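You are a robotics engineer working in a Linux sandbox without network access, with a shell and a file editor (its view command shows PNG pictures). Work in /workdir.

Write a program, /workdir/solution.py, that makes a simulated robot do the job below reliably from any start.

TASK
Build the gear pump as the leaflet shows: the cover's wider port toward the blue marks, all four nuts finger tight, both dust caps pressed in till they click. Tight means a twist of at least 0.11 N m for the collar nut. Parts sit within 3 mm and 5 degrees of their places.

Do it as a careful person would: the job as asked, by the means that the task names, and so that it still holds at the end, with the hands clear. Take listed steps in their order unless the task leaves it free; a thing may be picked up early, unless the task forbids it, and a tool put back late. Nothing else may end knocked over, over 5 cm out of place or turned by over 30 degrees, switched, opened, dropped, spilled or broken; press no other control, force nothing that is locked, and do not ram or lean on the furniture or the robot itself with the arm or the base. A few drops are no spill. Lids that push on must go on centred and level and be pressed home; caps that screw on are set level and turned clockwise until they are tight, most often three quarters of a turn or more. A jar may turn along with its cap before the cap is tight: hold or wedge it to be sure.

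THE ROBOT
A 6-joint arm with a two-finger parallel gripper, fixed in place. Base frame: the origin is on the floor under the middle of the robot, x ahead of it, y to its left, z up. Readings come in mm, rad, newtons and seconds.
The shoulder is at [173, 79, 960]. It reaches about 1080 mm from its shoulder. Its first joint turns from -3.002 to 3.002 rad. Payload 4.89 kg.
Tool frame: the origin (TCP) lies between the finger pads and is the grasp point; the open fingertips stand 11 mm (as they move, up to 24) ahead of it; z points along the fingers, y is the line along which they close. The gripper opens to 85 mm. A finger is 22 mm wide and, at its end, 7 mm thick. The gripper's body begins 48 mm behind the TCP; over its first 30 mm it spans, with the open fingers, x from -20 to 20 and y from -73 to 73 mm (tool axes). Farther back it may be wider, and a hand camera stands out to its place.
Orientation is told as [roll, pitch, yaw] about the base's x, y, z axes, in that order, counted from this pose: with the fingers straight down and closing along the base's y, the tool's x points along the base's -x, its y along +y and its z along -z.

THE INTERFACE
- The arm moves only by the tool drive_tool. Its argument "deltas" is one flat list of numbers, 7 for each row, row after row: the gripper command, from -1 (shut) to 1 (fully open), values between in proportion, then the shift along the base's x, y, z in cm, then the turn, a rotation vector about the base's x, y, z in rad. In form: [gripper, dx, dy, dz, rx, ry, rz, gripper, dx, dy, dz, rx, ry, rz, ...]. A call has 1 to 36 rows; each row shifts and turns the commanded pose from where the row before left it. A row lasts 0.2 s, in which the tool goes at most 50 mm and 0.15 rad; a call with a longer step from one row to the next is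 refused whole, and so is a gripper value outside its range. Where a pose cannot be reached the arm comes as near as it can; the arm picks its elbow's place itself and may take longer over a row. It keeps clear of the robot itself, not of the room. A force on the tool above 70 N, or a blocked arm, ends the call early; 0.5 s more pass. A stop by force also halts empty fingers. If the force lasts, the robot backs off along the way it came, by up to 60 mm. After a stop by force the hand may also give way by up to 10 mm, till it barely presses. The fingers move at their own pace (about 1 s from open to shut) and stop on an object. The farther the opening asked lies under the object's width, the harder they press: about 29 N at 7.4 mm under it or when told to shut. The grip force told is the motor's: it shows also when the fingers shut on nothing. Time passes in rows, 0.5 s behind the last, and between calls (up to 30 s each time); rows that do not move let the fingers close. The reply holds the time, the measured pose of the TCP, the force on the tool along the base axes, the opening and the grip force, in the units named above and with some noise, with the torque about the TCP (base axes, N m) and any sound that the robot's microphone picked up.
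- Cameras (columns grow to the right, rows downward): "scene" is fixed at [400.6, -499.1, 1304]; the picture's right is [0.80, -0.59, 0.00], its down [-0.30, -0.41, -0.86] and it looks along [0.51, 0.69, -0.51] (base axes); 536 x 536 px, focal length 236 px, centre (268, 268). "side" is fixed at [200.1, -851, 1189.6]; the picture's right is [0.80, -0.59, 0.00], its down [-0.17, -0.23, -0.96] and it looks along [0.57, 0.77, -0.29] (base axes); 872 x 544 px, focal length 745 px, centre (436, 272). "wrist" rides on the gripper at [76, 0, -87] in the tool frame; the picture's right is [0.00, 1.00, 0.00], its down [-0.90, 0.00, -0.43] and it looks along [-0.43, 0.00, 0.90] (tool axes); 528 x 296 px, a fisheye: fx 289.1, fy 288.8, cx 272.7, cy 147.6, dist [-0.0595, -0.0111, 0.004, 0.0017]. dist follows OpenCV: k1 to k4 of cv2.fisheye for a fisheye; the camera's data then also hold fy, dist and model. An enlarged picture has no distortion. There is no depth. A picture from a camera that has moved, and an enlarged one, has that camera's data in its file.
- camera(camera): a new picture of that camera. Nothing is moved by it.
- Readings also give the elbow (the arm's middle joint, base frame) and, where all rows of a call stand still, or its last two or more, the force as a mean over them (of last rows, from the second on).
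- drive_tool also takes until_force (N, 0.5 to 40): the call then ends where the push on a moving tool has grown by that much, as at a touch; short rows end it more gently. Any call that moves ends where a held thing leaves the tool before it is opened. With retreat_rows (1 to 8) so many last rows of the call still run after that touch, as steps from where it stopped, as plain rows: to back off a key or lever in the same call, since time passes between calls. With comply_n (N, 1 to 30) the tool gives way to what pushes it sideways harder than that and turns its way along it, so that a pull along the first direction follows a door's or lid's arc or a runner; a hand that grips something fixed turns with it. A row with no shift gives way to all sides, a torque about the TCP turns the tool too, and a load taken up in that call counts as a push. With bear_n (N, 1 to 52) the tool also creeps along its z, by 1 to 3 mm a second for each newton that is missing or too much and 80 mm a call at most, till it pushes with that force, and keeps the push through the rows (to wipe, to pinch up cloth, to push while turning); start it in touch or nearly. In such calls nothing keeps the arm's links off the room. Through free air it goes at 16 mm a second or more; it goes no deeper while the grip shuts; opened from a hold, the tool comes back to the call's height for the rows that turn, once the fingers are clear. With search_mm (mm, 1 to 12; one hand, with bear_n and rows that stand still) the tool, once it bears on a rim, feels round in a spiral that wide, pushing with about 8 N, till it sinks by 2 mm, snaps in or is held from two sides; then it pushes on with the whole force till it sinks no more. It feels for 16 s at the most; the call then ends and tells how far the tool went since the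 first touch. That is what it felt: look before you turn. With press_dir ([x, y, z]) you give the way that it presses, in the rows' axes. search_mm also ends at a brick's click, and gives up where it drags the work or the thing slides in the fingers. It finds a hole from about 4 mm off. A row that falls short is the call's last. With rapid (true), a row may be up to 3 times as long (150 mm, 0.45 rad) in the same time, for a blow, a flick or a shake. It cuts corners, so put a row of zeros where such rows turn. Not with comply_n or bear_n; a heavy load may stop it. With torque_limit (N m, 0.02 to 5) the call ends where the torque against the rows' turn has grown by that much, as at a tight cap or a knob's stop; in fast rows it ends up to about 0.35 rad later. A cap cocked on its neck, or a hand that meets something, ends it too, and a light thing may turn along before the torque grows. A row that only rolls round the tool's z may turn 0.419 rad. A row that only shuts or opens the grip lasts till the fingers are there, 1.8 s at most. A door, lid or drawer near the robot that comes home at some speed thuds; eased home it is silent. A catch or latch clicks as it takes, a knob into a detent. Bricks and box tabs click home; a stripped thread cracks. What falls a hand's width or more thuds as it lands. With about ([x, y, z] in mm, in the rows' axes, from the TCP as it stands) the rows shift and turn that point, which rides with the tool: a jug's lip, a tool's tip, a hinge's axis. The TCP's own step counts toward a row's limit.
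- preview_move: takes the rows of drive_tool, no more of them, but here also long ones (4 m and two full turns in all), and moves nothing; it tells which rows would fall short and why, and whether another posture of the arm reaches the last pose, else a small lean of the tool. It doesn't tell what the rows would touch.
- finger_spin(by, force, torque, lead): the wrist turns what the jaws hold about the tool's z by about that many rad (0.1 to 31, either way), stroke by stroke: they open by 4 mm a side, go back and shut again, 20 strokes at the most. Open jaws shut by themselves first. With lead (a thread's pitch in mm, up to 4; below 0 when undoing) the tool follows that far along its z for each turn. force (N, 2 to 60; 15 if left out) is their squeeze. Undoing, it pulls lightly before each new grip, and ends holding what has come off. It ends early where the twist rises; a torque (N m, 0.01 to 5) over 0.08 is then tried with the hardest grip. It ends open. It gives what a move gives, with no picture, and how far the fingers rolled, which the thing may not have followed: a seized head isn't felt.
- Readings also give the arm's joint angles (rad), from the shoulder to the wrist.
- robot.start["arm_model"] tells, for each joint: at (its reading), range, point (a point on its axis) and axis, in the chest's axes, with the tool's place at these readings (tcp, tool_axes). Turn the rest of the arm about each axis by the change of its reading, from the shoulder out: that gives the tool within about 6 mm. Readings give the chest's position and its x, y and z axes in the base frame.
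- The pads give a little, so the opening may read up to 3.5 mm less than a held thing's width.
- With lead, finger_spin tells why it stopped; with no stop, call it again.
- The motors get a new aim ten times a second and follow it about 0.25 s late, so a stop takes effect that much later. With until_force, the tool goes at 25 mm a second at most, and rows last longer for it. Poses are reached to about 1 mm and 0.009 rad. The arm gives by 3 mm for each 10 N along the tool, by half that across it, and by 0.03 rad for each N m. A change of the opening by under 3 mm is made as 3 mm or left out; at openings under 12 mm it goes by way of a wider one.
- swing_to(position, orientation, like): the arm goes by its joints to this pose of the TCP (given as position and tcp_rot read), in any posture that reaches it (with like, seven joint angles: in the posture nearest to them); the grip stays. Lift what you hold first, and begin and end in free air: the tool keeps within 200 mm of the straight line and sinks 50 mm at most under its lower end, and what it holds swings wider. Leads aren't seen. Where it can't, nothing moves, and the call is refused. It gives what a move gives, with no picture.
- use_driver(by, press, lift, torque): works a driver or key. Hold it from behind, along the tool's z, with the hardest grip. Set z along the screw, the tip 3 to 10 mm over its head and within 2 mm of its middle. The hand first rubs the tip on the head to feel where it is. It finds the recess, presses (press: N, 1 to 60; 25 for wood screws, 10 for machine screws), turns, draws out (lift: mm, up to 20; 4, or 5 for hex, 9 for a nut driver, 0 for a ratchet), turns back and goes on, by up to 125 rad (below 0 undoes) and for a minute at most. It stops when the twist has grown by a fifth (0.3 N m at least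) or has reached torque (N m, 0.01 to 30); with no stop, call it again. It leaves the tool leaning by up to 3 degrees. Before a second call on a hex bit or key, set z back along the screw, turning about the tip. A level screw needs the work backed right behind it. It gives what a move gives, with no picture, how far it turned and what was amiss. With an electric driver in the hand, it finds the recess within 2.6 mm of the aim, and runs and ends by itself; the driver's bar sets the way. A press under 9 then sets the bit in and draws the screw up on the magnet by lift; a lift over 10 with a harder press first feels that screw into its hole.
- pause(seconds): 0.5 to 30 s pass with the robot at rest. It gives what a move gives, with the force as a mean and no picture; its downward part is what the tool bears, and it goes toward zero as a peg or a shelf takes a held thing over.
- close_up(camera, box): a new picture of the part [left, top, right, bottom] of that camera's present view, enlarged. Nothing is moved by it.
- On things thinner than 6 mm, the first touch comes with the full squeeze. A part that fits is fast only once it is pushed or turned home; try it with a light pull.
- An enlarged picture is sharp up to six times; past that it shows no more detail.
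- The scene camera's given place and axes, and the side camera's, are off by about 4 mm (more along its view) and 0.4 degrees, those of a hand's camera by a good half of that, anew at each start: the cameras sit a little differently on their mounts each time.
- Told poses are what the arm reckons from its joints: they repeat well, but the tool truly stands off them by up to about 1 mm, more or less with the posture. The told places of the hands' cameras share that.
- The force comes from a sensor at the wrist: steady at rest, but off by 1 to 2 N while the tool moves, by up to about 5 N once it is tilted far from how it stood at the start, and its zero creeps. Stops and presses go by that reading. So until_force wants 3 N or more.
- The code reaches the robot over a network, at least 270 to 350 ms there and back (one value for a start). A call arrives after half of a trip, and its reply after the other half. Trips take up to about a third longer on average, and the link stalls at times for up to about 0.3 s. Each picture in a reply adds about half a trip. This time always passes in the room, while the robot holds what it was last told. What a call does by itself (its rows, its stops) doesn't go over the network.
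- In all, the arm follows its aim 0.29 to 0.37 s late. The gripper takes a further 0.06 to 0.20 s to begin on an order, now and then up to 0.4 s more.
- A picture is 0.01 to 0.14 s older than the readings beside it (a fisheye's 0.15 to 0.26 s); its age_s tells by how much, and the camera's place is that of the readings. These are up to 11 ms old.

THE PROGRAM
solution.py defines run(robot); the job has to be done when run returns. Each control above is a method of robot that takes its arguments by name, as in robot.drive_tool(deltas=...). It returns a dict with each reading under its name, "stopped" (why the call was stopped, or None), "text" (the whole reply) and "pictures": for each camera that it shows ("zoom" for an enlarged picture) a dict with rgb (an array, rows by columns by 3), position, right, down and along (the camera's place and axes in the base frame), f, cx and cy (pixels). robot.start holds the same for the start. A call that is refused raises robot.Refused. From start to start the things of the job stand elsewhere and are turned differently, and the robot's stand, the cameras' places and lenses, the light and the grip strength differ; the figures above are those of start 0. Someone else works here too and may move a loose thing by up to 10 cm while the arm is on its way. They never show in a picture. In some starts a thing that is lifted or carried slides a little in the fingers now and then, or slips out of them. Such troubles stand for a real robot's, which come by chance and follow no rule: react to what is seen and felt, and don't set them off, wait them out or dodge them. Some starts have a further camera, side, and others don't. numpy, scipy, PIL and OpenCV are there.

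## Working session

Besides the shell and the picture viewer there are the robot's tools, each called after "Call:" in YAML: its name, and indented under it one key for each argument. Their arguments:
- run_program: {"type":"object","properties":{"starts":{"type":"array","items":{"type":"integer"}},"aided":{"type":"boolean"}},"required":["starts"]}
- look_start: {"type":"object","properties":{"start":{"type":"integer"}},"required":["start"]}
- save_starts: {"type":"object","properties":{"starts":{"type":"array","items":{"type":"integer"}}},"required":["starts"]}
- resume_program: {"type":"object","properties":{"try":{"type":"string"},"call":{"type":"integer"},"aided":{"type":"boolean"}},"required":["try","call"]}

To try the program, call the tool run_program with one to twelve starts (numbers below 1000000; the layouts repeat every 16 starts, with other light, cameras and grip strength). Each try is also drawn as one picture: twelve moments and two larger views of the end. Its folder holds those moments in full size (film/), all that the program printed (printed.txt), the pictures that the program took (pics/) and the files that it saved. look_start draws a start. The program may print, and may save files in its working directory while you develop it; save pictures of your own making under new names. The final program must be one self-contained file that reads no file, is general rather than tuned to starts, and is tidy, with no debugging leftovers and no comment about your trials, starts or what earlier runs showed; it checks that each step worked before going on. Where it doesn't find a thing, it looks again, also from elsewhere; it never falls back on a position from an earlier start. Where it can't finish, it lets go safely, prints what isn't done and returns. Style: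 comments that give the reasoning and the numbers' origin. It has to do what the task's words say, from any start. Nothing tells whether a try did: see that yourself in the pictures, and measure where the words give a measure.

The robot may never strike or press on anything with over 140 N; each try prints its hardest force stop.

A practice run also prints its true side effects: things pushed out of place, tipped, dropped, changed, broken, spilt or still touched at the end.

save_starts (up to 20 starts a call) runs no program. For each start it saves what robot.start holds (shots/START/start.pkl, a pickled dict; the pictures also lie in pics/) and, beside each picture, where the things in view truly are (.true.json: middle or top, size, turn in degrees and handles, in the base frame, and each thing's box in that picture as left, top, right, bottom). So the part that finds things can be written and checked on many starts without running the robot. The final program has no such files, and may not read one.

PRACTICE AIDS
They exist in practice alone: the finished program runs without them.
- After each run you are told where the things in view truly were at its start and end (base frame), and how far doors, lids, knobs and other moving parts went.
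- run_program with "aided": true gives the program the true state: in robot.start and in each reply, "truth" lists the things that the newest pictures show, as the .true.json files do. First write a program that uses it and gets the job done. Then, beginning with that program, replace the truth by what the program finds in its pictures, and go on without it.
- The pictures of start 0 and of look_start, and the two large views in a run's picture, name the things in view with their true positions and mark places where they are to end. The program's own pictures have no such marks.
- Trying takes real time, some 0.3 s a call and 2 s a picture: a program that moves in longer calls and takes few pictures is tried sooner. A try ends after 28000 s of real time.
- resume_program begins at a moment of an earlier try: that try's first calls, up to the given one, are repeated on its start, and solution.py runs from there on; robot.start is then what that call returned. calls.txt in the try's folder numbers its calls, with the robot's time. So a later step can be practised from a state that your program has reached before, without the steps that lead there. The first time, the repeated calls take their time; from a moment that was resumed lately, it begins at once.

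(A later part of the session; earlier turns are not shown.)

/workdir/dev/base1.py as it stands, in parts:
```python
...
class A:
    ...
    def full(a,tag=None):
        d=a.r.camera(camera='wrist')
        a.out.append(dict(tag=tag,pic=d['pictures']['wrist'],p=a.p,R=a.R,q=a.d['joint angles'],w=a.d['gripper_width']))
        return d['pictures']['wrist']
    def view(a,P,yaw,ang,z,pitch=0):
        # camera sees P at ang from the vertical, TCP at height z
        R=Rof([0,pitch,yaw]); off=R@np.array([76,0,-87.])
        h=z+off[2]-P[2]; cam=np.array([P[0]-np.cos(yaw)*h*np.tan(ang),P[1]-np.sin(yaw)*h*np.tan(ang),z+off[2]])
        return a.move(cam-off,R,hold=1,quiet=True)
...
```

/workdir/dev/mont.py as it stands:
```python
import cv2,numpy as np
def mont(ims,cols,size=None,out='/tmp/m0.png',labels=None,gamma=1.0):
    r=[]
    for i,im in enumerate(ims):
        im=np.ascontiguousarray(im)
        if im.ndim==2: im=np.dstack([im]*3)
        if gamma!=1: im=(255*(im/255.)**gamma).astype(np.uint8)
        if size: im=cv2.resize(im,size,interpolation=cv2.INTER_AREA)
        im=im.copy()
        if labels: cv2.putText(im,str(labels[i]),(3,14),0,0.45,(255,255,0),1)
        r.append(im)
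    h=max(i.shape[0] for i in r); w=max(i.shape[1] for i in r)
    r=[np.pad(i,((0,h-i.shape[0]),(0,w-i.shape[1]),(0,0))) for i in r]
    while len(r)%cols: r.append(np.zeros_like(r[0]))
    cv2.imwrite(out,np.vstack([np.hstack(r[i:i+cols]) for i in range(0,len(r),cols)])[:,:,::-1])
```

View /tmp/m0.png

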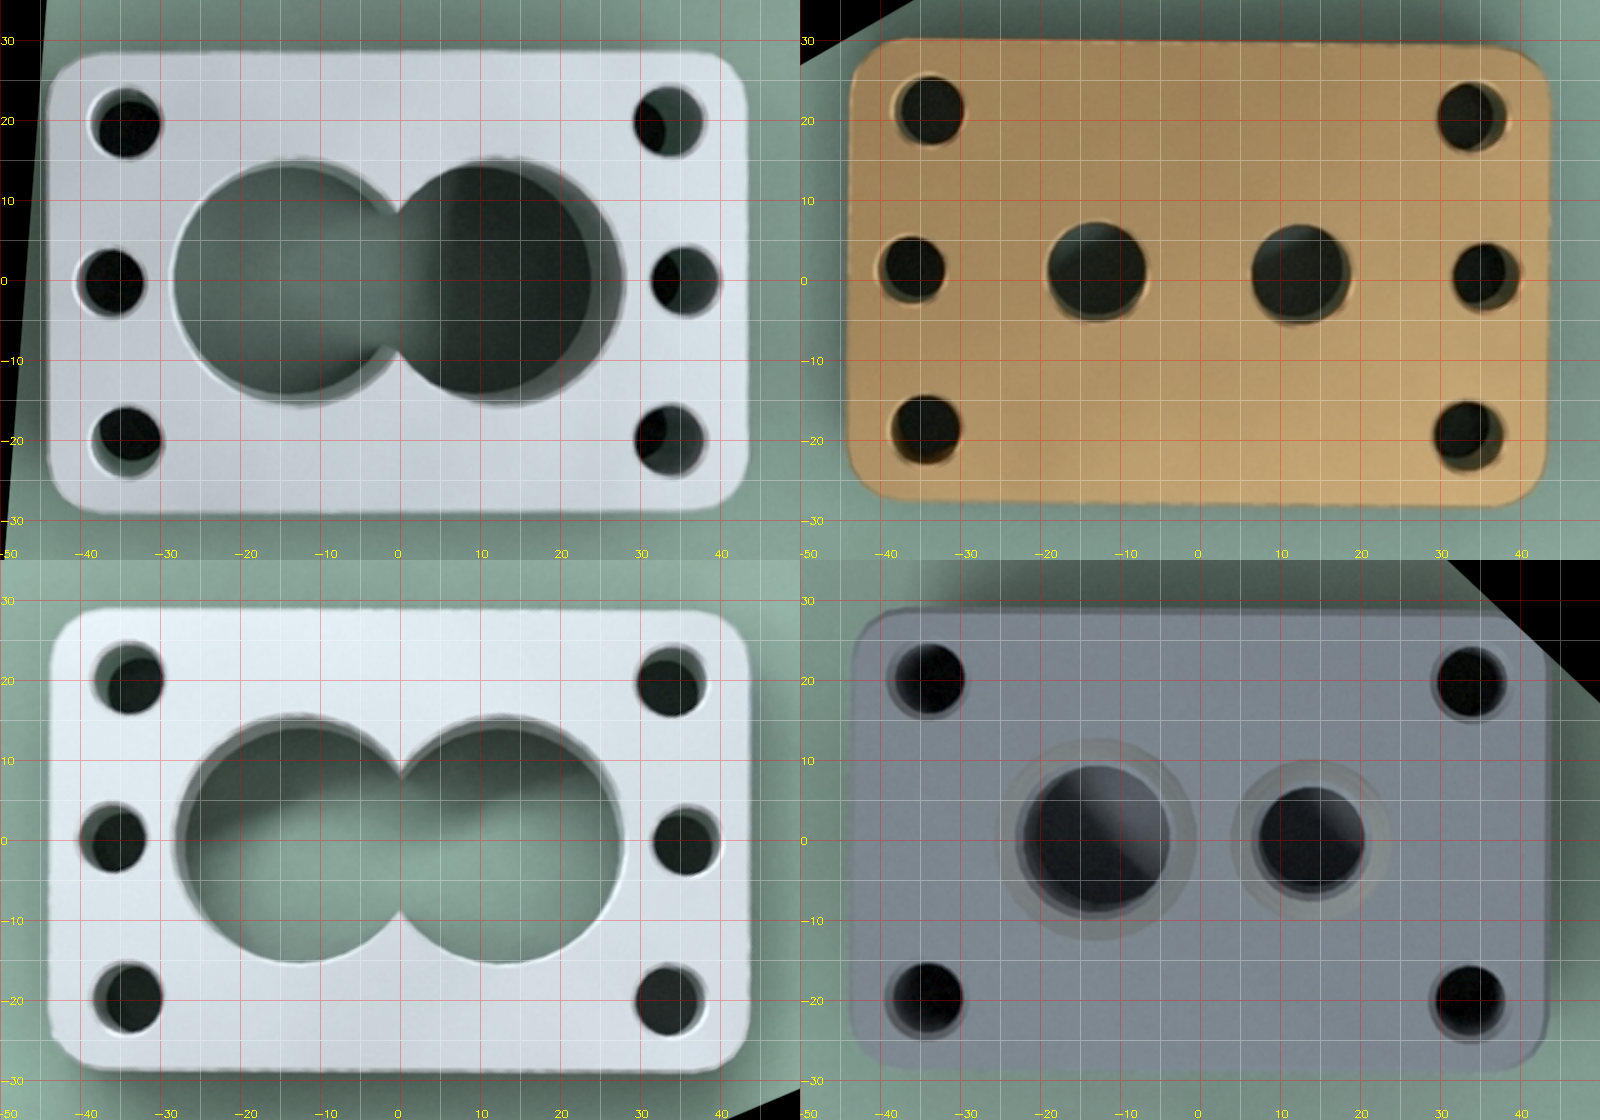

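View /tmp/m1.png

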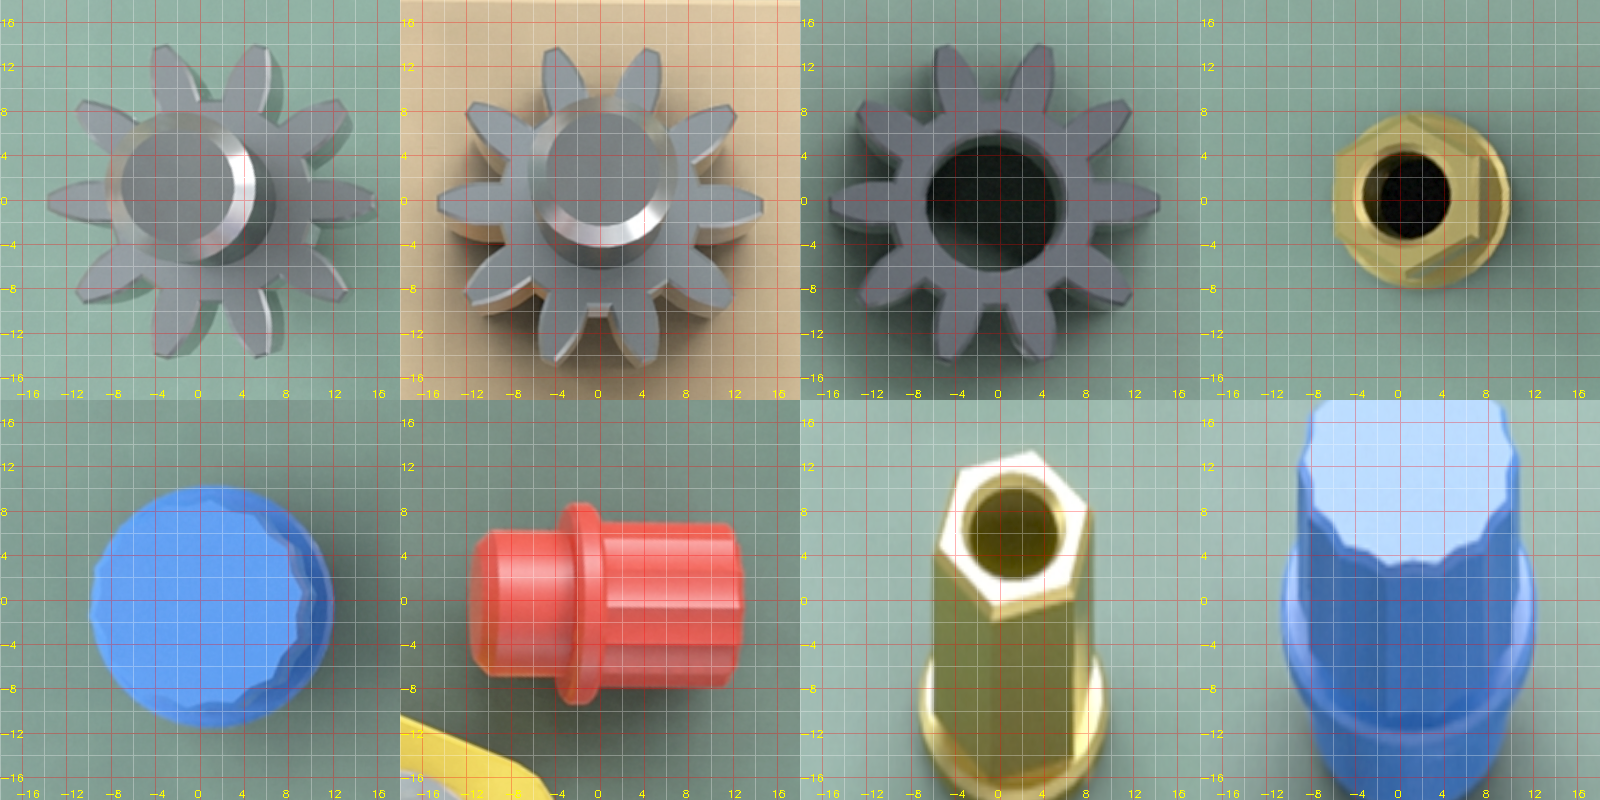

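```bash
mkdir -p /workdir/src; cd /workdir; cat > src/a_head.py <<'EOF'
"""Build the gear pump: find each part with the hand camera, set it in the leaflet's order, check it.

Lengths are in mm, angles in rad, forces in N.  A pose is a 4 x 4 matrix in the base frame unless
its name says otherwise.  Every part's own z is its upward axis when built in, with 0 at its foot.
"""
import itertools

import cv2
import numpy as np
from scipy.spatial.transform import Rotation

X, Y, Z = np.eye(3)


# ------------------------------------------------------------------------------------- geometry

def turn(vector):
    return Rotation.from_rotvec(vector).as_matrix()


def turn_vector(matrix):
    return Rotation.from_matrix(matrix[:3, :3]).as_rotvec()


def pose(point=(0, 0, 0), axes=np.eye(3)):
    result = np.eye(4)
    result[:3, :3], result[:3, 3] = axes, point
    return result


def inverse(frame):
    return pose(-frame[:3, :3].T @ frame[:3, 3], frame[:3, :3].T)


def carry(frame, points):
    """Points given in `frame`, told in the frame that `frame` stands in."""
    return np.asarray(points, float) @ frame[:3, :3].T + frame[:3, 3]


def shifted(frame, vector):
    return pose(frame[:3, 3] + vector, frame[:3, :3])


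def heading(vector):
    return np.arctan2(vector[1], vector[0])


def level(angle):
    return np.array([np.cos(angle), np.sin(angle), 0.0])


def wrap(angle, period=2 * np.pi):
    return (angle + period / 2) % period - period / 2


def length(vector):
    return np.linalg.norm(vector, axis=-1)


def angle_between(a, b):
    return np.arccos(np.clip(a @ b / (length(a) * length(b)), -1, 1))

EOF
cat > src/b_shapes.py <<'EOF'

# --------------------------------------------------------------------------------------- shapes

def circle(radius, x=0.0, y=0.0):
    a = np.linspace(0, 2 * np.pi, max(24, int(6 * radius)), endpoint=False)
    return np.c_[x + radius * np.cos(a), y + radius * np.sin(a)]


def oblong(half_x, half_y, corner, x=0.0, y=0.0):
    points = []
    for k, (sx, sy) in enumerate(((1, 1), (-1, 1), (-1, -1), (1, -1))):
        for a in (k + np.linspace(0, 1, 6)) * np.pi / 2:
            points.append((x + sx * (half_x - corner) + corner * np.cos(a),
                           y + sy * (half_y - corner) + corner * np.sin(a)))
    return np.array(points)


def hexagon(flats):
    """Two flats face along x."""
    return np.array([level(a)[:2] for a in (np.arange(6) + 0.5) * np.pi / 3]) * flats / np.sqrt(3)


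def toothed():
    """Ten teeth, one of them along x; a flank is given as (radius, half width)."""
    flank = [(9.2, 1.55), (11.6, 1.75), (13.3, 1.4), (14.8, 0.6)]
    tooth = np.array([(r, -w, 0) for r, w in flank] + [(r, w, 0) for r, w in flank[::-1]])
    return np.vstack([tooth @ turn(Z * k * np.pi / 5).T for k in range(10)])[:, :2]


def cavity(radius, apart):
    """Two overlapping bores."""
    half = np.pi - np.arccos(apart / radius)
    arc = np.array([level(a)[:2] * radius + (apart, 0) for a in np.linspace(-half, half, 60)[:-1]])
    return np.vstack([arc, -arc])


class Prism:
    """An outline drawn out from `low` to `high`, with through holes and bevelled ends."""

    def __init__(self, outline, low, high, holes=(), bevel=(0, 0), marks=()):
        self.outline, self.low, self.high = outline, low, high
        self.holes, self.bevel, self.marks = holes, bevel, marks


class Shape:
    """A union of prisms that can tell which of its edges a camera sees."""
    CELL = 0.25

    def __init__(self, *prisms, spacing=1.0):
        self.prisms, self.spacing = prisms, spacing
        self.cuts = np.unique([z for p in prisms for z in (p.low, p.high)]).astype(float)
        self.half = np.abs(np.vstack([p.outline for p in prisms])).max(axis=0)
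        self.height = self.cuts[-1]
        self.middle = Z * (self.cuts[0] + self.cuts[-1]) / 2
        self.radius = length(np.r_[self.half, self.height - self.middle[2]])
        self.rims = np.vstack([rim for p in prisms for rim in self._rims(p)])
        self.slabs = np.array([self._slab(z) for z in (self.cuts[1:] + self.cuts[:-1]) / 2])
        self.corners = np.vstack([np.c_[p.outline, np.full(len(p.outline), z)]
                                  for p in prisms for z in (p.low, p.high)])

    def _samples(self, loop):
        """Evenly spread points of a closed line, and its direction at each."""
        sides = np.roll(loop, -1, axis=0) - loop
        ends = np.cumsum(length(sides))
        count = max(12, int(ends[-1] / self.spacing))
        at = (np.arange(count) + 0.5) * ends[-1] / count
        k = np.searchsorted(ends, at)
        along = sides[k] / length(sides[k])[:, None]
        return loop[k] + sides[k] - along * (ends[k] - at)[:, None], along

    def _rims(self, prism):
        """Rows of: point, direction, and the normals of the two faces that meet there."""
        loops = [(prism.outline, 1)] + [(h, -1) for h in prism.holes] + [(m, 0) for m in prism.marks]
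        for loop, side in loops:
            xy, along = self._samples(loop)
            flat = np.zeros((len(xy), 1))
            wall = side * np.c_[along[:, 1], -along[:, 0], flat]
            for z, up, bevel in ((prism.low, -1, prism.bevel[0]), (prism.high, 1, prism.bevel[1])):
                point, face = np.c_[xy, flat + z], np.c_[flat, flat, flat + up]
                if side == 1 and bevel:
                    slope = (wall + face) / np.sqrt(2)
                    yield np.c_[point - wall * bevel, along, flat, face, slope]
                    yield np.c_[point - face * bevel, along, flat, wall, slope]
                elif side or up == 1:
                    yield np.c_[point, along, flat, face, wall if side == 1 else face]

    def _slab(self, z):
        """The section at height z as a raster, a cell thinner so that no face hides itself."""
        raster = np.zeros((2 * self.half[::-1] / self.CELL).astype(int) + 9, np.uint8)
        for prism in (p for p in self.prisms if p.low < z < p.high):
            for loop, value in [(prism.outline, 1)] + [(h, 0) for h in prism.holes]:
                cells = (loop + self.half) / self.CELL + 4
                cv2.fillPoly(raster, [np.round(cells * 16).astype(np.int32)], value, shift=4)
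        return cv2.erode(raster, np.ones((5, 5), np.uint8)).astype(bool)

    def contains(self, points):
        slab = np.searchsorted(self.cuts, points[..., 2]) - 1
        near = (slab >= 0) & (slab < len(self.slabs)) & (np.abs(points[..., :2]) < self.half).all(-1)
        cell = ((points[near][:, :2] + self.half) / self.CELL + 4.5).astype(int)
        near[near] = self.slabs[slab[near], cell[:, 1], cell[:, 0]]
        return near

    def hides(self, points, eye):
        """Which of the points (own frame) lie behind this shape for a camera at `eye`."""
        ray = (eye - points) / length(eye - points)[:, None]
        box = np.array([np.r_[-self.half, self.cuts[0]], np.r_[self.half, self.height]])
        hits = (box[:, None] - points) / np.where(np.abs(ray) < 1e-9, 1e-9, ray)
        enter, leave = np.maximum(hits.min(0).max(1), 0.6), hits.max(0).min(1)
        hidden = leave > enter
        if hidden.any():
            span = (leave - enter)[hidden, None]
            steps = enter[hidden, None] + span * np.linspace(0, 1, int(min(span.max(), 70)) + 3)
            marched = points[hidden, None] + ray[hidden, None] * steps[..., None]
            hidden[hidden] = self.contains(marched).any(axis=1)
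        return hidden

    def edges(self, eye):
        """Points and directions of the rims and outlines that are seen from `eye` (own frame)."""
        ray = (eye - self.rims[:, :3]) / length(eye - self.rims[:, :3])[:, None]
        facing = np.maximum((ray * self.rims[:, 6:9]).sum(1), (ray * self.rims[:, 9:]).sum(1)) > 0.06
        found = [self.rims[facing, :6]]
        for prism in self.prisms:
            sides = np.roll(prism.outline, -1, axis=0) - prism.outline
            to_eye = eye[:2] - prism.outline
            front = sides[:, 1] * to_eye[:, 0] > sides[:, 0] * to_eye[:, 1]
            for corner in prism.outline[front != np.roll(front, 1)]:
                steep = length(eye[:2] - corner) / length(eye - np.r_[corner, prism.high])
                step = self.spacing / max(steep, 0.05)
                zs = np.arange(prism.low + prism.bevel[0] + step / 2, prism.high - prism.bevel[1], step)
                found.append(np.array([np.r_[corner, z, Z] for z in zs]).reshape(-1, 6))
        found = np.vstack(found)
        found = found[~self.hides(found[:, :3], eye)]
        return found[:, :3], found[:, 3:]


# All sizes were measured on enlarged pictures of the parts, rectified onto their faces.  The pump's
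# frame has its origin on top of the base plate, between the bores, and x toward the blue marks.
STUDS = [(34, 20), (-34, -20), (34, -20), (-34, 20)]  # crosswise, the order for the nuts
STUD_TOP = 75.7
DOWEL = 36.0
BORE = 12.6
DECK = 46.0  # top of the base plate over the bench
WIDE_PORT, NARROW_PORT = 13.0, -14.0
STUD_HOLES = [circle(4.5, x, y) for x, y in STUDS]
DOWEL_HOLES = [circle(4.3, x) for x in (DOWEL, -DOWEL)]
BORES = [circle(6.3, x) for x in (BORE, -BORE)]
PLATE = oblong(44, 29, 7)
BLUE_MARKS = [oblong(8, 25, 2, 82), oblong(18, 7, 2, 53, 41)]
RACK_TOP = 41.0
RACK_HOLES = {"drive": -71.0, "idler": -15.0, "pin": 33.0, "other pin": 75.0}

FIXTURE = Shape(
    Prism(oblong(95, 50, 7), -DECK, -40, marks=BLUE_MARKS),
    *[Prism(oblong(11, 30, 1, x), -40, -18) for x in (53, -53)],
    Prism(oblong(66, 33, 10), -18, 0, holes=DOWEL_HOLES + BORES),
    *[Prism(circle(8.5, x), 0, 4) for x in (56, -56)],
    *[Prism(circle(3.5, x, y), 0, STUD_TOP, bevel=(0, 1.2)) for x, y in STUDS], spacing=1.5)
RACK = Shape(Prism(oblong(95, 22, 2), 0, RACK_TOP), spacing=3)
PIN = Shape(Prism(circle(4), 0, 61, bevel=(1.4, 1.4)), spacing=0.7)


def shaft_gear(below, outline):
    return Shape(Prism(circle(6), 0, below, bevel=(1.5, 0)), Prism(outline, below, below + 19.7),
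                 Prism(circle(6), below + 19.7, below + 44, bevel=(0, 1.5)))


def dust_cap(plug):
    return Shape(Prism(circle(plug), 0, 9, bevel=(1.2, 0)), Prism(circle(plug + 2.5), 9, 11),
                 Prism(circle(plug + 0.9), 11, 23, bevel=(0, 0.7)))


DRIVE, IDLER = shaft_gear(35, toothed()), shaft_gear(15, toothed())
THICK = Shape(Prism(PLATE, 0, 20, holes=STUD_HOLES + DOWEL_HOLES + [cavity(15.5, BORE)]), spacing=1.5)
THIN = Shape(Prism(PLATE, 0, 10, holes=STUD_HOLES + DOWEL_HOLES + [cavity(15.5, BORE)]), spacing=1.5)
CENTRE = Shape(Prism(PLATE, 0, 10, holes=STUD_HOLES + DOWEL_HOLES + BORES), spacing=1.5)
COVER = Shape(Prism(PLATE, 0, 24, holes=STUD_HOLES,
                    marks=[circle(r + ring, x) for r, x in ((9.3, WIDE_PORT), (6.8, NARROW_PORT))
                           for ring in (0, 3.2)]), spacing=1.5)
NARROW = Shape(Prism(toothed(), 0, 9.8, holes=[circle(6.25)]))
NUT = Shape(Prism(circle(8.3), 0, 1.8), Prism(hexagon(13), 1.8, 17, holes=[circle(4)]), spacing=0.7)
BLUE_CAP, RED_CAP = dust_cap(9.0), dust_cap(6.5)

EOF
cat > src/c_vision.py <<'EOF'

# ------------------------------------------------------------------------- pictures and fitting

class View:
    """A picture with the pose of its camera.  `hand` lists the solids of the hand that are in it."""

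    def __init__(self, picture, frame, hand=()):
        self.picture, self.frame, self.hand = picture, frame, hand
        self.rgb = np.asarray(picture["rgb"])
        self.size = np.array(self.rgb.shape[1::-1])
        self.focal = np.array([picture["f"], picture.get("fy", picture["f"])])
        self.centre = np.array([picture["cx"], picture["cy"]]) - 0.5
        self.lens = picture.get("dist")
        # The root evens out the contrast of edges on dark and on bright parts.
        soft = cv2.GaussianBlur(np.sqrt(self.rgb.astype(np.float32) / 255), (0, 0), 0.9)
        self.slope = [cv2.Sobel(soft, cv2.CV_32F, *order, scale=1 / 8) for order in ((1, 0), (0, 1))]
        # Most of a picture is plain, so its median slope is the camera's grain.
        self.grain = max(float(np.median(length(np.dstack(self.slope)))), 0.0012)

    @property
    def eye(self):
        return self.frame[:3, 3]

    def _bend(self, angle):
        return angle * (1 + sum(k * angle ** (2 * i + 2) for i, k in enumerate(self.lens)))

    def project(self, points):
        local = (points - self.eye) @ self.frame[:3, :3]
        if self.lens is None:
            scale = 1 / np.maximum(local[..., 2], 1e-3)
        else:
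            out = np.maximum(length(local[..., :2]), 1e-9)
            scale = self._bend(np.arctan2(out, local[..., 2])) / out
        return self.centre + self.focal * local[..., :2] * scale[..., None]

    def onto(self, pixels, z):
        """Where the rays through these pixels meet the level z."""
        flat = (np.asarray(pixels, float) - self.centre) / self.focal
        if self.lens is not None:
            angle = out = np.maximum(length(flat), 1e-9)
            for _ in range(8):
                angle = angle + out - self._bend(angle)
            flat = flat * (np.tan(angle) / out)[..., None]
        ray = np.concatenate([flat, np.ones_like(flat[..., :1])], -1) @ self.frame[:3, :3].T
        return self.eye + ray * ((z - self.eye[2]) / ray[..., 2:])

    def inside(self, pixels, border=2):
        return ((pixels >= border) & (pixels < self.size - 1 - border)).all(-1)

    def scale(self, point):
        """Pixels to the mm at that point."""
        step = self.project(np.array([point, point + self.frame[:3, 0]]))
        return length(step[1] - step[0])

    def sample(self, image, pixels):
        pixels = np.asarray(pixels, np.float32)
        return cv2.remap(image, pixels[..., 0], pixels[..., 1], cv2.INTER_LINEAR)

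    def unhidden(self, points, solids=()):
        seen = np.ones(len(points), bool)
        for shape, frame in (*self.hand, *solids):
            back = inverse(frame)
            seen &= ~shape.hides(carry(back, points), carry(back, self.eye))
        return seen

    def outline(self, shape, frame, solids=()):
        """The shape's edge points that are seen (own frame), their pixels and normals there."""
        points, along = shape.edges(carry(inverse(frame), self.eye))
        pixels = self.project(carry(frame, points))
        keep = self.inside(pixels) & self.unhidden(carry(frame, points), solids)
        along = self.project(carry(frame, points[keep] + 0.1 * along[keep])) - pixels[keep]
        normals = np.c_[along[:, 1], -along[:, 0]] / np.maximum(length(along), 1e-9)[:, None]
        return points[keep], pixels[keep], normals

    def edgeness(self, dx, dy, nx, ny):
        """Slope across an edge of that normal, less the slope along it, in units of the grain."""
        return np.maximum(length(dx * nx + dy * ny) - length(dx * ny - dy * nx), 0) / self.grain

    def match(self, shape, frame, reach, solids=()):
        """For each seen edge point, the picture's edge within `reach` mm across it."""
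        points, pixels, normals = self.outline(shape, frame, solids)
        if len(points) < 8:
            return np.zeros((0, 3)), np.zeros((0, 2)), np.zeros((0, 2)), np.zeros(0)
        span = max(reach * self.scale(carry(frame, shape.middle)), 1.5)
        steps = np.arange(-np.ceil(2 * span) - 1, np.ceil(2 * span) + 2) / 2
        across = pixels[:, None] + normals[:, None] * steps[:, None]
        dx, dy = (self.sample(image, across) for image in self.slope)
        strength = self.edgeness(dx, dy, normals[:, :1, None], normals[:, 1:, None])
        before, here, after = strength[:, :-2], strength[:, 1:-1], strength[:, 2:]
        worth = (here > before) * (here >= after) * here / (here + 6)
        k = (worth * np.exp(-(steps[1:-1] / span) ** 2)).argmax(axis=1)
        before, here, after, worth = (a[np.arange(len(k)), k] for a in (before, here, after, worth))
        offset = steps[k + 1] + 0.25 * (after - before) / np.maximum(2 * here - before - after, 1e-6)
        return points, pixels + normals * np.where(worth > 0, offset, 0)[:, None], normals, worth

    def misses(self, frame, matches):
        """How far (mm) the matched edges lie from where the pose puts them."""
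        points, targets, normals, _ = matches
        if not len(points):
            return np.zeros(0)
        points = carry(frame, points)
        return ((self.project(points) - targets) * normals).sum(1) / self.scale(points.mean(axis=0))

    def support(self, shape, frame, solids=()):
        """The share of the seen edge points that lie on a plain edge of the picture."""
        matches = self.match(shape, frame, 0.6, solids)
        if not len(matches[0]):
            return 0.0
        allowed = max(0.45, 0.9 / self.scale(carry(frame, shape.middle)))
        return float(np.mean((np.abs(self.misses(frame, matches)) < allowed) & (matches[3] > 0.3)))

    def search(self, shape, frames, reach, solids=(), best=3):
        """Slide each pose over the bench by up to `reach`; the best as (score, pose)."""
        middle = carry(frames[0], shape.middle)
        shrink = min(1.0, 1.5 / self.scale(middle))  # cells of 0.7 mm are fine enough to start a fit
        span = int(np.ceil(reach * self.scale(middle) * shrink))
        around = int(1.3 * shape.radius * self.scale(middle) + span / shrink) + 4
        low = np.clip(self.project(middle).astype(int) - around, 0, self.size - 8)
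        high = np.clip(self.project(middle).astype(int) + around, low + 8, self.size)
        dx, dy = (image[low[1]:high[1], low[0]:high[0]] for image in self.slope)
        maps = []
        for a in np.arange(8) * np.pi / 8:
            edge = self.edgeness(dx, dy, *level(a)[:2].astype(np.float32)).astype(np.float32)
            edge = cv2.dilate(edge / (edge + 6), np.ones((int(1 / shrink) | 1,) * 2, np.uint8))
            edge = cv2.resize(edge, None, fx=shrink, fy=shrink, interpolation=cv2.INTER_AREA)
            edge = cv2.GaussianBlur(edge, (0, 0), 0.7)
            # Less its surroundings, so that clutter scores no better than a plain bench.
            maps.append(np.pad(edge - 0.7 * cv2.GaussianBlur(edge, (0, 0), 4), span + 1))
        windows = np.lib.stride_tricks.sliding_window_view(np.array(maps), (2 * span + 1,) * 2, (1, 2))
        found = []
        for frame in frames:
            _, pixels, normals = self.outline(shape, frame, solids)
            cells = np.round((pixels - low + 0.5) * shrink + 0.5).astype(int)
            keep = ((cells >= 0) & (cells < windows.shape[2:0:-1])).all(1)
            if keep.sum() < 8:
                continue
            bins = np.round(heading(normals[keep].T) * 8 / np.pi).astype(int) % 8
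            scores = windows[bins, cells[keep, 1], cells[keep, 0]].sum(axis=0) / (keep.sum() + 10)
            slide = (np.array(np.unravel_index(scores.argmax(), scores.shape))[::-1] - span) / shrink
            middle = carry(frame, shape.middle)
            moved = self.onto(self.project(middle) + slide, middle[2])
            found.append((float(scores.max()), shifted(frame, moved - middle)))
        return sorted(found, key=lambda item: -item[0])[:best]


def settle(misses, worth, state, spread, tolerance):
    """Robust least squares for a state whose entries are expected within `spread` of zero."""
    free = np.flatnonzero(spread)
    state = state.copy()
    base = misses(state)
    slopes = np.array([(misses(state + 0.01 * spread * (np.arange(len(state)) == k)) - base) / 0.01
                       for k in free]).T
    step = np.zeros(len(free))
    for _ in range(5):
        # Neighbouring edge points share their errors, so each counts as good to 1 mm only.
        weight = worth / (1 + ((base + slopes @ step) / tolerance) ** 2) ** 2
        step = -np.linalg.solve(slopes.T * weight @ slopes + np.eye(len(free)),
                                slopes.T * weight @ base + state[free] / spread[free])
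    state[free] += step * spread[free]
    return state


def nudged(frame, state, pivot, axes=np.eye(3)):
    """The pose shifted by state[:3] and turned about `pivot` by state[3:], both along `axes`."""
    rotation = turn(axes @ state[3:6])
    return pose(pivot + rotation @ (frame[:3, 3] - pivot) + axes @ state[:3], rotation @ frame[:3, :3])


def fit(shape, frame, views, spread, solids=(), axes=np.eye(3), reaches=(1.8, 1.2, 0.8, 0.6)):
    """Draw a pose onto the pictures' edges.  Returns the pose and its support."""
    pivot, state, spread = carry(frame, shape.middle), np.zeros(6), np.array(spread, float)
    for reach in reaches:
        matches = [view.match(shape, nudged(frame, state, pivot, axes), reach, solids) for view in views]
        worth = np.concatenate([m[3] for m in matches])
        if not len(worth):
            return frame, 0.0

        def misses(trial):
            placed = nudged(frame, trial, pivot, axes)
            return np.concatenate([view.misses(placed, m) for view, m in zip(views, matches)])

        state = settle(misses, worth, state, spread, 0.8 * reach)
    frame = nudged(frame, state, pivot, axes)
    return frame, float(np.mean([view.support(shape, frame, solids) for view in views]))

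EOF
cat > dev/lib.py <<'EOF'
import sys,glob,pickle,time
import numpy as np
np.set_printoptions(suppress=True,precision=2,linewidth=170)
sys.path.insert(0,'/workdir/dev')
exec(compile(''.join(open(f).read() for f in sorted(glob.glob('/workdir/src/[a-y]_*.py'))),'sol','exec'))
from mont import mont
def told(pic): return pose(pic['position'],np.array([pic['right'],pic['down'],pic['along']]).T)
def draw(view,items,gamma=0.7,up=1,solids=()):
    im=(255*(view.rgb/255.)**gamma).astype(np.uint8)
    if up!=1: im=cv2.resize(im,None,fx=up,fy=up,interpolation=cv2.INTER_CUBIC)
    for shape,fr in items:
        for u in view.outline(shape,fr,solids)[1]:
            cv2.circle(im,tuple(int(round(x*16)) for x in (u+0.5)*up-0.5),12,(255,0,255),-1,cv2.LINE_AA,4)
    return im
EOF
cat > dev/t1.py <<'EOF'
from lib import *
o=pickle.load(open('runs/006_start1/out.pkl','rb')); m=pickle.load(open('/tmp/m1.pkl','rb'))
M=pose(m[:3],turn(m[3:]))
F=pose([729.77,-0.51,785.9],turn(Z*np.pi/2))
vs=[View(e['pic'],told(e['pic'])@M) for e in o[1:11]]
t=time.time()
F,s=fit(FIXTURE,F,vs,[3,3,3,.02,.02,.02]); print(F[:3,3],turn_vector(F)*57.3,s,time.time()-t,[v.grain for v in vs])
for v,e in zip(vs,o[1:]):
    G,s=fit(FIXTURE,F,[v],[3,3,3,.0,.0,.02])
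    C=inverse(pose(e['p'],e['R']))@told(e['pic'])
    print(G[:3,3]-F[:3,3],turn_vector(G@inverse(F))*57.3,round(s,2),'told cam - tcp-based cam',e['R']@(C[:3,3]-[76,0,-87]), e['p'])
mont([draw(vs[i],[(FIXTURE,F)],up=1.5) for i in (1,3)],2)
EOF
python3 dev/t1.py
```

```text
[729.48  -0.6  786.76] [-0.22 -0.19 89.79] 0.6282729927197985 1.0020954608917236 [0.0032394551672041416, 0.0036902660503983498, 0.003051924519240856, 0.0031577281188219786, 0.0029624812304973602, 0.003242310369387269, 0.0032151886261999607, 0.0034726406447589397, 0.003047401551157236, 0.003774582874029875]
[0.07 0.02 0.21] [0.   0.   0.07] 0.64 told cam - tcp-based cam [-0.8 -0.1 -0.1] [759.7 -11.7 914.8]
[0.23 0.11 0.15] [-0.   -0.   -0.03] 0.67 told cam - tcp-based cam [-0.03  0.2  -0.25] [660.9 -11.7 915.4]
[-0.04  0.64  0.28] [ 0.    0.   -0.02] 0.65 told cam - tcp-based cam [-0.82  0.02 -0.35] [715.8  33.1 915.3]
[ 0.08 -0.22  0.07] [0.   0.   0.01] 0.72 told cam - tcp-based cam [-0.87  0.6  -0.4 ] [715.1 -65.1 915.6]
[-0.17  0.13  0.81] [ 0.   -0.    0.06] 0.67 told cam - tcp-based cam [-0.8  -0.25 -0.2 ] [715.7 -56.2 915.4]
[-0.21  0.21 -0.2 ] [0.  0.  0.1] 0.71 told cam - tcp-based cam [-0.68 -0.67  0.05] [715.4  41.9 915.4]
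[-0.27  0.76  0.51] [ 0.    0.   -0.12] 0.69 told cam - tcp-based cam [-1.04  0.56 -0.45] [746.2  19.8 915.2]
[ 0.37  0.01 -0.49] [ 0.    0.   -0.03] 0.66 told cam - tcp-based cam [-0.62  0.19  0.1 ] [678.3 -50.4 915. ]
[-0.18 -0.08 -0.2 ] [0.   0.   0.18] 0.7 told cam - tcp-based cam [-0.67 -0.37 -0.23] [746.4 -43.2 915.5]
[-0.29 -0.09 -0.66] [ 0.    0.   -0.02] 0.69 told cam - tcp-based cam [-0.51 -0.49 -0.3 ] [678.1  27.6 915.5]
```

View /tmp/m0.png

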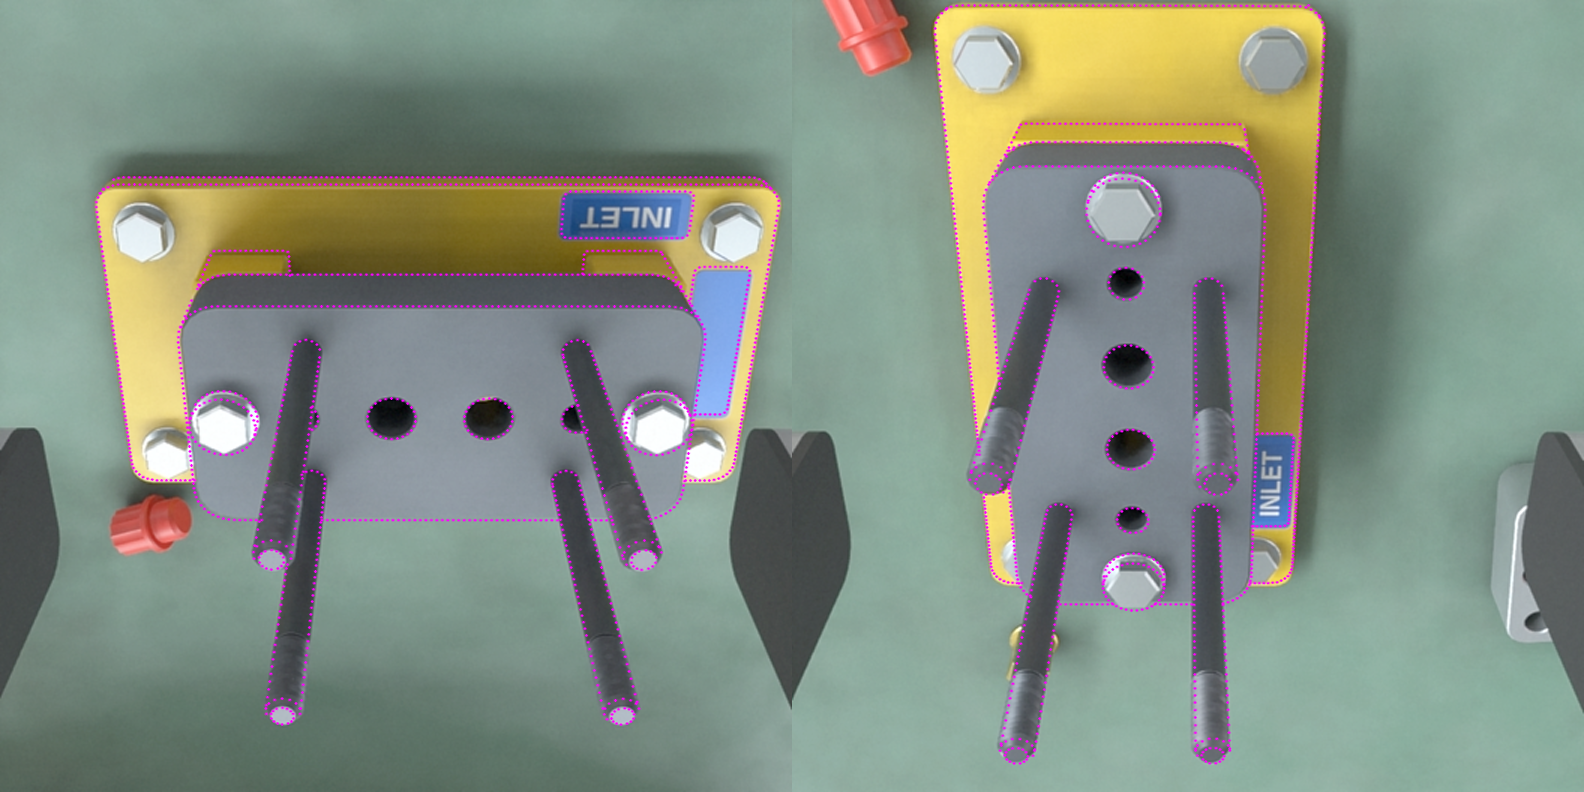

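```bash
cd /workdir; cat > src/d_arm.py <<'EOF'

# ------------------------------------------------------------------------------------------ arm

FINGERS_DOWN = np.diag([-1.0, 1.0, -1.0])
FULL_OPENING = 85.0


def hand_axes(yaw, tilt=0.0):
    """Fingers down, the camera looking toward `yaw`; a tilt swings the fingertips that way."""
    return turn(Z * yaw) @ turn(-Y * tilt) @ FINGERS_DOWN


def fingertip(opening):
    """How far the fingertips stand ahead of the TCP: they ride on links of 57 mm."""
    return np.sqrt(57.15 ** 2 - (opening / 2 - 5) ** 2) - 32.5


def finger_solids(opening, tool):
    return [(FINGER, tool @ pose((0, side * opening / 2, fingertip(opening)), np.diag([side, side, 1.0])))
            for side in (1, -1)]


FINGER = Shape(Prism(oblong(11.5, 4.5, 0.1, 0, 3.5), -38, 0.5), Prism(oblong(8, 5, 0.1, 0, 11), -38, -10),
               Prism(oblong(14, 15, 0.1, 0, 20), -75, -33), spacing=10)


class Kinematics:
    """The arm's joints as the robot describes them, for many postures at once."""

    def __init__(self, start):
        model = start["arm_model"]
        chest = pose(start["chest position"], np.array(start["chest axes"]).T)
        self.at, self.limits = np.array(model["at"]), np.array(model["range"])
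        self.points = carry(chest, model["point"])
        self.axes = np.array(model["axis"]) @ chest[:3, :3].T
        self.tool = chest @ pose(model["tcp"], np.array(model["tool_axes"]).T)

    def forward(self, joints):
        """Tool poses, and each joint's point and axis."""
        moved = np.tile(np.eye(4), (len(joints), 1, 1))
        points, axes = [], []
        for point, axis, angle in zip(self.points, self.axes, (joints - self.at).T):
            points.append(moved[:, :3, :3] @ point + moved[:, :3, 3])
            axes.append(moved[:, :3, :3] @ axis)
            step = np.tile(np.eye(4), (len(joints), 1, 1))
            step[:, :3, :3] = turn(angle[:, None] * axis)
            step[:, :3, 3] = point - step[:, :3, :3] @ point
            moved = moved @ step
        return moved @ self.tool, np.stack(points, 1), np.stack(axes, 1)

    def solve(self, tools):
        """Joint angles in the starting posture's family, and which of the poses they reach."""
        tools = np.asarray(tools)
        joints = np.tile(self.at, (len(tools), 1))
        joints[:, 0] += wrap(heading((tools[:, :3, 3] - self.points[0]).T)
                             - heading(self.tool[:3, 3] - self.points[0]))
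        for _ in range(40):
            now, points, axes = self.forward(joints)
            twist = Rotation.from_matrix(tools[:, :3, :3] @ now[:, :3, :3].transpose(0, 2, 1)).as_rotvec()
            error = np.c_[tools[:, :3, 3] - now[:, :3, 3], 200 * twist]
            if np.abs(error).max() < 0.2:
                break
            slopes = np.concatenate([np.cross(axes, now[:, None, :3, 3] - points), 200 * axes], -1)
            step = np.linalg.solve(slopes @ slopes.transpose(0, 2, 1) + 25 * np.eye(7),
                                   slopes @ error[..., None])[..., 0]
            joints += step / np.maximum(1, np.abs(step).max(1, keepdims=True) / 0.4)
            joints[:, 6] = wrap(joints[:, 6])
            joints[:, 3] = np.maximum(joints[:, 3], 0.16)  # a stretched elbow has no reach to spare
        inside = (joints >= self.limits[:, 0] - 1e-6) & (joints <= self.limits[:, 1] + 1e-6)
        return joints, (length(error) < 1.5) & inside.all(1) & (np.abs(joints[:, 6]) < 2.9)


class Arm:
    """Moves by poses rather than rows, and takes pictures with the hand camera."""

    def __init__(self, robot):
        self.robot, self.kinematics = robot, Kinematics(robot.start)
        self.read(robot.start)
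        self.aim, self.asked = self.tool, FULL_OPENING
        self.lens = robot.start["pictures"]["wrist"]
        self.mount = inverse(self.tool) @ self.told(self.lens)
        self.mount_error = np.eye(4)

    @staticmethod
    def told(picture):
        axes = Rotation.from_matrix(np.c_[picture["right"], picture["down"], picture["along"]])
        return pose(picture["position"], axes.as_matrix())

    def read(self, reply):
        self.reply = reply
        self.tool = pose(reply["position"],
                         Rotation.from_euler("xyz", reply["tcp_rot"]).as_matrix() @ FINGERS_DOWN)
        self.force, self.opening = np.array(reply["ft_force"]), reply["gripper_width"]
        self.joints = np.array(reply["joint angles"])
        return reply

    def go(self, *goals, opening=None, stride=40.0, swing=0.12, rest=0, **options):
        """Straight through the goals, `stride` mm a row.  False if the move was cut short."""
        self.asked = self.asked if opening is None else float(np.clip(opening, 0, FULL_OPENING))
        grip = 2 * self.asked / FULL_OPENING - 1
        rows = []
        for goal in goals:
            shift, twist = goal[:3, 3] - self.aim[:3, 3], turn_vector(goal @ inverse(self.aim))
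            # A row that only rolls the tool may be three times as long.
            rolls = length(shift) < 0.01 and length(np.cross(twist, goal[:3, 2])) < 1e-4
            count = int(np.ceil(max(length(shift) / stride, length(twist) / swing / (3 if rolls else 1), 1)))
            rows += [[grip, *(shift / 10 / count), *(twist / count)]] * count
            self.aim = goal
        rows += [[grip, 0, 0, 0, 0, 0, 0]] * rest
        for k in range(0, len(rows), 36):
            reply = self.read(self.robot.drive_tool(deltas=np.ravel(rows[k:k + 36]).tolist(), **options))
            if reply["stopped"] or "out of reach" in reply["text"]:
                self.aim = self.tool
                return False
        return True

    def picture(self, point=None, radius=None):
        """The hand camera's whole view, or enlarged to `radius` mm around a point."""
        if point is None:
            picture = self.robot.camera(camera="wrist")["pictures"]["wrist"]
        else:
            wide = View(self.lens, self.tool @ self.mount @ self.mount_error)
            # Below 88 px across, six times enlarged, there is no more detail.
            half = np.minimum(max(radius * wide.scale(point), 44), wide.size.min() / 2)
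            middle = np.clip(wide.project(point), half, wide.size - half)
            box = [float(x) for x in (*(middle - half), *(middle + half))]
            picture = self.robot.close_up(camera="wrist", box=box)["pictures"]["zoom"]
        return View(picture, self.told(picture) @ self.mount_error, finger_solids(self.opening, self.tool))

EOF
cat > dev/build.sh <<'EOF'
#!/bin/bash
# build.sh [extra files]: solution.py from src plus development extras
cd /workdir; cat src/[a-y]_*.py "$@" > solution.py; python3 -m py_compile solution.py && echo built $(wc -l < solution.py) lines
EOF
chmod +x dev/build.sh
cat > dev/x_dbg.py <<'EOF'
import pickle
np.set_printoptions(suppress=True,precision=2,linewidth=170)
OUT=[]
def keep(tag,arm,view,**kw):
    OUT.append(dict(tag=tag,pic=view.picture,frame=view.frame,tool=arm.tool,q=arm.joints,w=arm.opening,**kw))
def dump(): pickle.dump(OUT,open('out.pkl','wb'))
def say(tag,arm):
    r=arm.reply
    print(tag,'p',arm.tool[:3,3],'aim-p',arm.aim[:3,3]-arm.tool[:3,3],'rot',r['tcp_rot'],'F',arm.force,'T',r['wrist_torque'],'w',arm.opening,r['gripper_force'],'t',r['time_s'],'|',r['stopped'],'|',[l for l in r['text'].split('\n') if l.split(':')[0] not in ('time_s','position','tcp_rot','ft_force','wrist_torque','gripper_width','gripper_force','joint angles','elbow','chest position','chest axes',"joints allow a turn about the tool's z of")])
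def view_pose(arm,P,yaw,ang,dist,tilt=0):
    R=hand_axes(yaw,tilt); cam=P-level(yaw)*dist*np.sin(ang)+Z*dist*np.cos(ang)
    return pose(cam-R@arm.mount[:3,3],R)
EOF
cat > dev/e1.py <<'EOF'
def run(robot):
    arm=Arm(robot)
    arm.go(pose([700,-50,1000],hand_axes(0)))
    F=np.array([729.5,-0.5,790.])
    for yaw,ang,dist,tilt in [(0,.45,240,0),(1.2,.45,240,0),(-1.2,.45,240,0),(0,.9,250,.45),(1.2,.9,250,.45),(-1.2,.9,250,.45),(0,.1,250,-.35),(.9,.1,250,-.35),(-.9,.1,250,-.35),(0,.45,330,0),(0.6,.75,270,0)]:
        T=view_pose(arm,F,yaw,ang,dist,tilt)
        q,ok=arm.kinematics.solve([T])
        if T[2,3]<885 or not ok[0]: print('skip',T[:3,3],ok); continue
        arm.go(T,rest=1); a=arm.tool
        v=arm.picture(F,110); arm.read(robot.pause(seconds=0.5)); b=arm.tool
        keep('fix',arm,v,before=a); v2=arm.picture(F,110); keep('fix2',arm,v2)
        fk=arm.kinematics.forward(arm.joints[None])[0][0]
        print('settle',b[:3,3]-a[:3,3],'cam move',v2.eye-v.eye,'cam-tcp',v2.eye-carry(b,[76,0,-87]),'fk',fk[:3,3]-b[:3,3],'ik',np.abs(q[0]-arm.joints).max())
    arm.go(pose([600,-30,900],hand_axes(0)))
    arm.go(pose([630,-80,800],hand_axes(0)))
    for w in (85,70,58,45,30,13,0):
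        arm.go(opening=w,rest=3); say(w,arm)
        keep('fing',arm,arm.picture()); keep('fingz',arm,arm.picture(carry(arm.tool,[0,0,10]),50))
    for w in (0,30):
        arm.go(pose([630,-80,775],hand_axes(0)),opening=w,rest=2)
        arm.go(pose([630,-80,755],hand_axes(0)),until_force=4); say('touch',arm)
        arm.read(robot.pause(seconds=0.5)); say('pause',arm)
        arm.go(pose([630,-80,755],hand_axes(0)),until_force=4,stride=1); say('touch more',arm)
        arm.go(pose([630,-80,775],hand_axes(0)))
        arm.go(pose([630,-80,755],hand_axes(0)),until_force=4,stride=1); say('touch slow',arm)
    arm.go(pose([630,-80,900],hand_axes(0)))
    dump()
EOF
dev/build.sh dev/x_dbg.py dev/e1.py
```

```text
built 597 lines
```

Call:
run_program:
  starts: [17]

```text
start 17: the program ran to its end; ended at 115 s after 81 calls; force stops 0; side effects: none; picture: runs/007_start17/film.png
truly, at the start (base frame, mm): dowel pin middle [827.0, -279.0, 775.0], turned -90.0 degrees; dowel pin middle [827.0, -321.0, 775.0], turned -90.0 degrees; drive gear middle [694.0, -270.0, 779.0], turned -158.0 degrees; idler gear middle [828.0, -231.0, 795.0], turned -90.0 degrees; thick gear housing middle [568.0, 76.0, 750.0], turned 4.0 degrees; centre plate middle [618.0, 273.0, 745.0], turned 60.0 degrees; narrow gear middle [544.0, 160.0, 745.0], turned -61.0 degrees; narrow gear middle [710.0, -406.0, 745.0], turned 46.0 degrees; thin gear housing middle [554.0, -124.0, 745.0], turned -113.0 degrees; pump cover middle [839.0, 307.0, 752.0], turned 133.0 degrees; collar nut middle [540.0, -342.0, 748.0], turned -165.0 degrees; collar nut middle [769.0, 127.0, 748.0], turned 159.0 degrees; collar nut middle [650.0, -365.0, 748.0], turned 85.0 degrees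; collar nut middle [605.0, -290.0, 748.0], turned 121.0 degrees; inlet dust cap middle [539.0, -210.0, 751.0], turned -172.0 degrees; outlet dust cap middle [796.0, -91.0, 749.0], turned -68.0 degrees
truly, at the end (base frame, mm): dowel pin middle [827.0, -279.0, 775.0], turned -90.0 degrees; dowel pin middle [827.0, -321.0, 775.0], turned -90.0 degrees; drive gear middle [694.0, -270.0, 779.0], turned -158.0 degrees; idler gear middle [828.0, -231.0, 795.0], turned -90.0 degrees; thick gear housing middle [568.0, 76.0, 750.0], turned 4.0 degrees; centre plate middle [618.0, 273.0, 745.0], turned 60.0 degrees; narrow gear middle [544.0, 160.0, 745.0], turned -61.0 degrees; narrow gear middle [710.0, -406.0, 745.0], turned 46.0 degrees; thin gear housing middle [554.0, -124.0, 745.0], turned -113.0 degrees; pump cover middle [839.0, 307.0, 752.0], turned 133.0 degrees; collar nut middle [540.0, -342.0, 748.0], turned -165.0 degrees; collar nut middle [769.0, 127.0, 748.0], turned 159.0 degrees; collar nut middle [650.0, -365.0, 748.0], turned 85.0 degrees; collar nut middle [605.0, -290.0, 748.0], turned 121.0 degrees; inlet dust cap middle [539.0, -210.0, 751.0], turned -172.0 degrees; outlet dust cap middle [796.0, -91.0, 749.0], turned -68.0 degrees
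004] F [-0.2 -0.3  0.5] T [0.05, -0.05, -0.02] w 0.0 23.2 t 96.0 | None | ['mean force: [-0.12, -0.26, 0.65]']
touch more p [627.3 -82.2 764. ] aim-p [0. 0. 0.] rot [-0.002, -0.004, 0.004] F [-0.2 -0.2  0.9] T [0.05, -0.03, -0.02] w 0.0 22.9 t 97.6 | stopped in row 4: the force on the tool changed by as much as was asked; the commanded pose now lies on the row's line, as far along as the tool got | ["stopped in row 4: the force on the tool changed by as much as was asked; the commanded pose now lies on the row's line, as far along as the tool got"]
touch slow p [629.5 -79.6 764. ] aim-p [0. 0. 0.] rot [0.005, 0.002, -0.005] F [-0.9 -0.6  0.2] T [0.06, -0.13, 0.01] w 0.0 23.4 t 102.2 | stopped in row 13: the force on the tool changed by as much as was asked; the commanded pose now lies on the row's line, as far along as the tool got | ["stopped in row 13: the force on the tool changed by as much as was asked; the commanded pose now lies on the row's line, as far along as the tool got"]
touch p [630.1 -80.4 763.8] aim-p [0. 0. 0.] rot [-0.005, 0.003, 0.003] F [-0.3 -0.3  2.2] T [0.07, 0.0, -0.03] w 30.0 0.1 t 105.4 | stopped in row 1: the force on the tool changed by as much as was asked; the commanded pose now lies on the row's line, as far along as the tool got | ["stopped in row 1: the force on the tool changed by as much as was asked; the commanded pose now lies on the row's line, as far along as the tool got"]
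pause p [630.1 -80.4 763.8] aim-p [0. 0. 0.] rot [-0.007, 0.004, 0.003] F [-0.2 -0.3  1.4] T [0.07, -0.02, -0.03] w 30.0 0.1 t 106.8 | None | ['mean force: [-0.21, -0.21, 1.34]']
touch more p [630.  -80.5 763.8] aim-p [0. 0. 0.] rot [-0.005, 0.003, 0.004] F [ 0.2 -0.3  1. ] T [0.08, 0.0, -0.04] w 30.0 0.1 t 108.3 | stopped in row 4: the force on the tool changed by as much as was asked; the commanded pose now lies on the row's line, as far along as the tool got | ["stopped in row 4: the force on the tool changed by as much as was asked; the commanded pose now lies on the row's line, as far along as the tool got"]
touch slow p [629.9 -80.1 763.8] aim-p [0. 0. 0.] rot [0.005, 0.0, -0.005] F [-0.9 -0.3  1.1] T [0.05, -0.14, 0.0] w 30.0 0.0 t 112.9 | stopped in row 13: the force on the tool changed by as much as was asked; the commanded pose now lies on the row's line, as far along as the tool got | ["stopped in row 13: the force on the tool changed by as much as was asked; the commanded pose now lies on the row's line, as far along as the tool got"]
```

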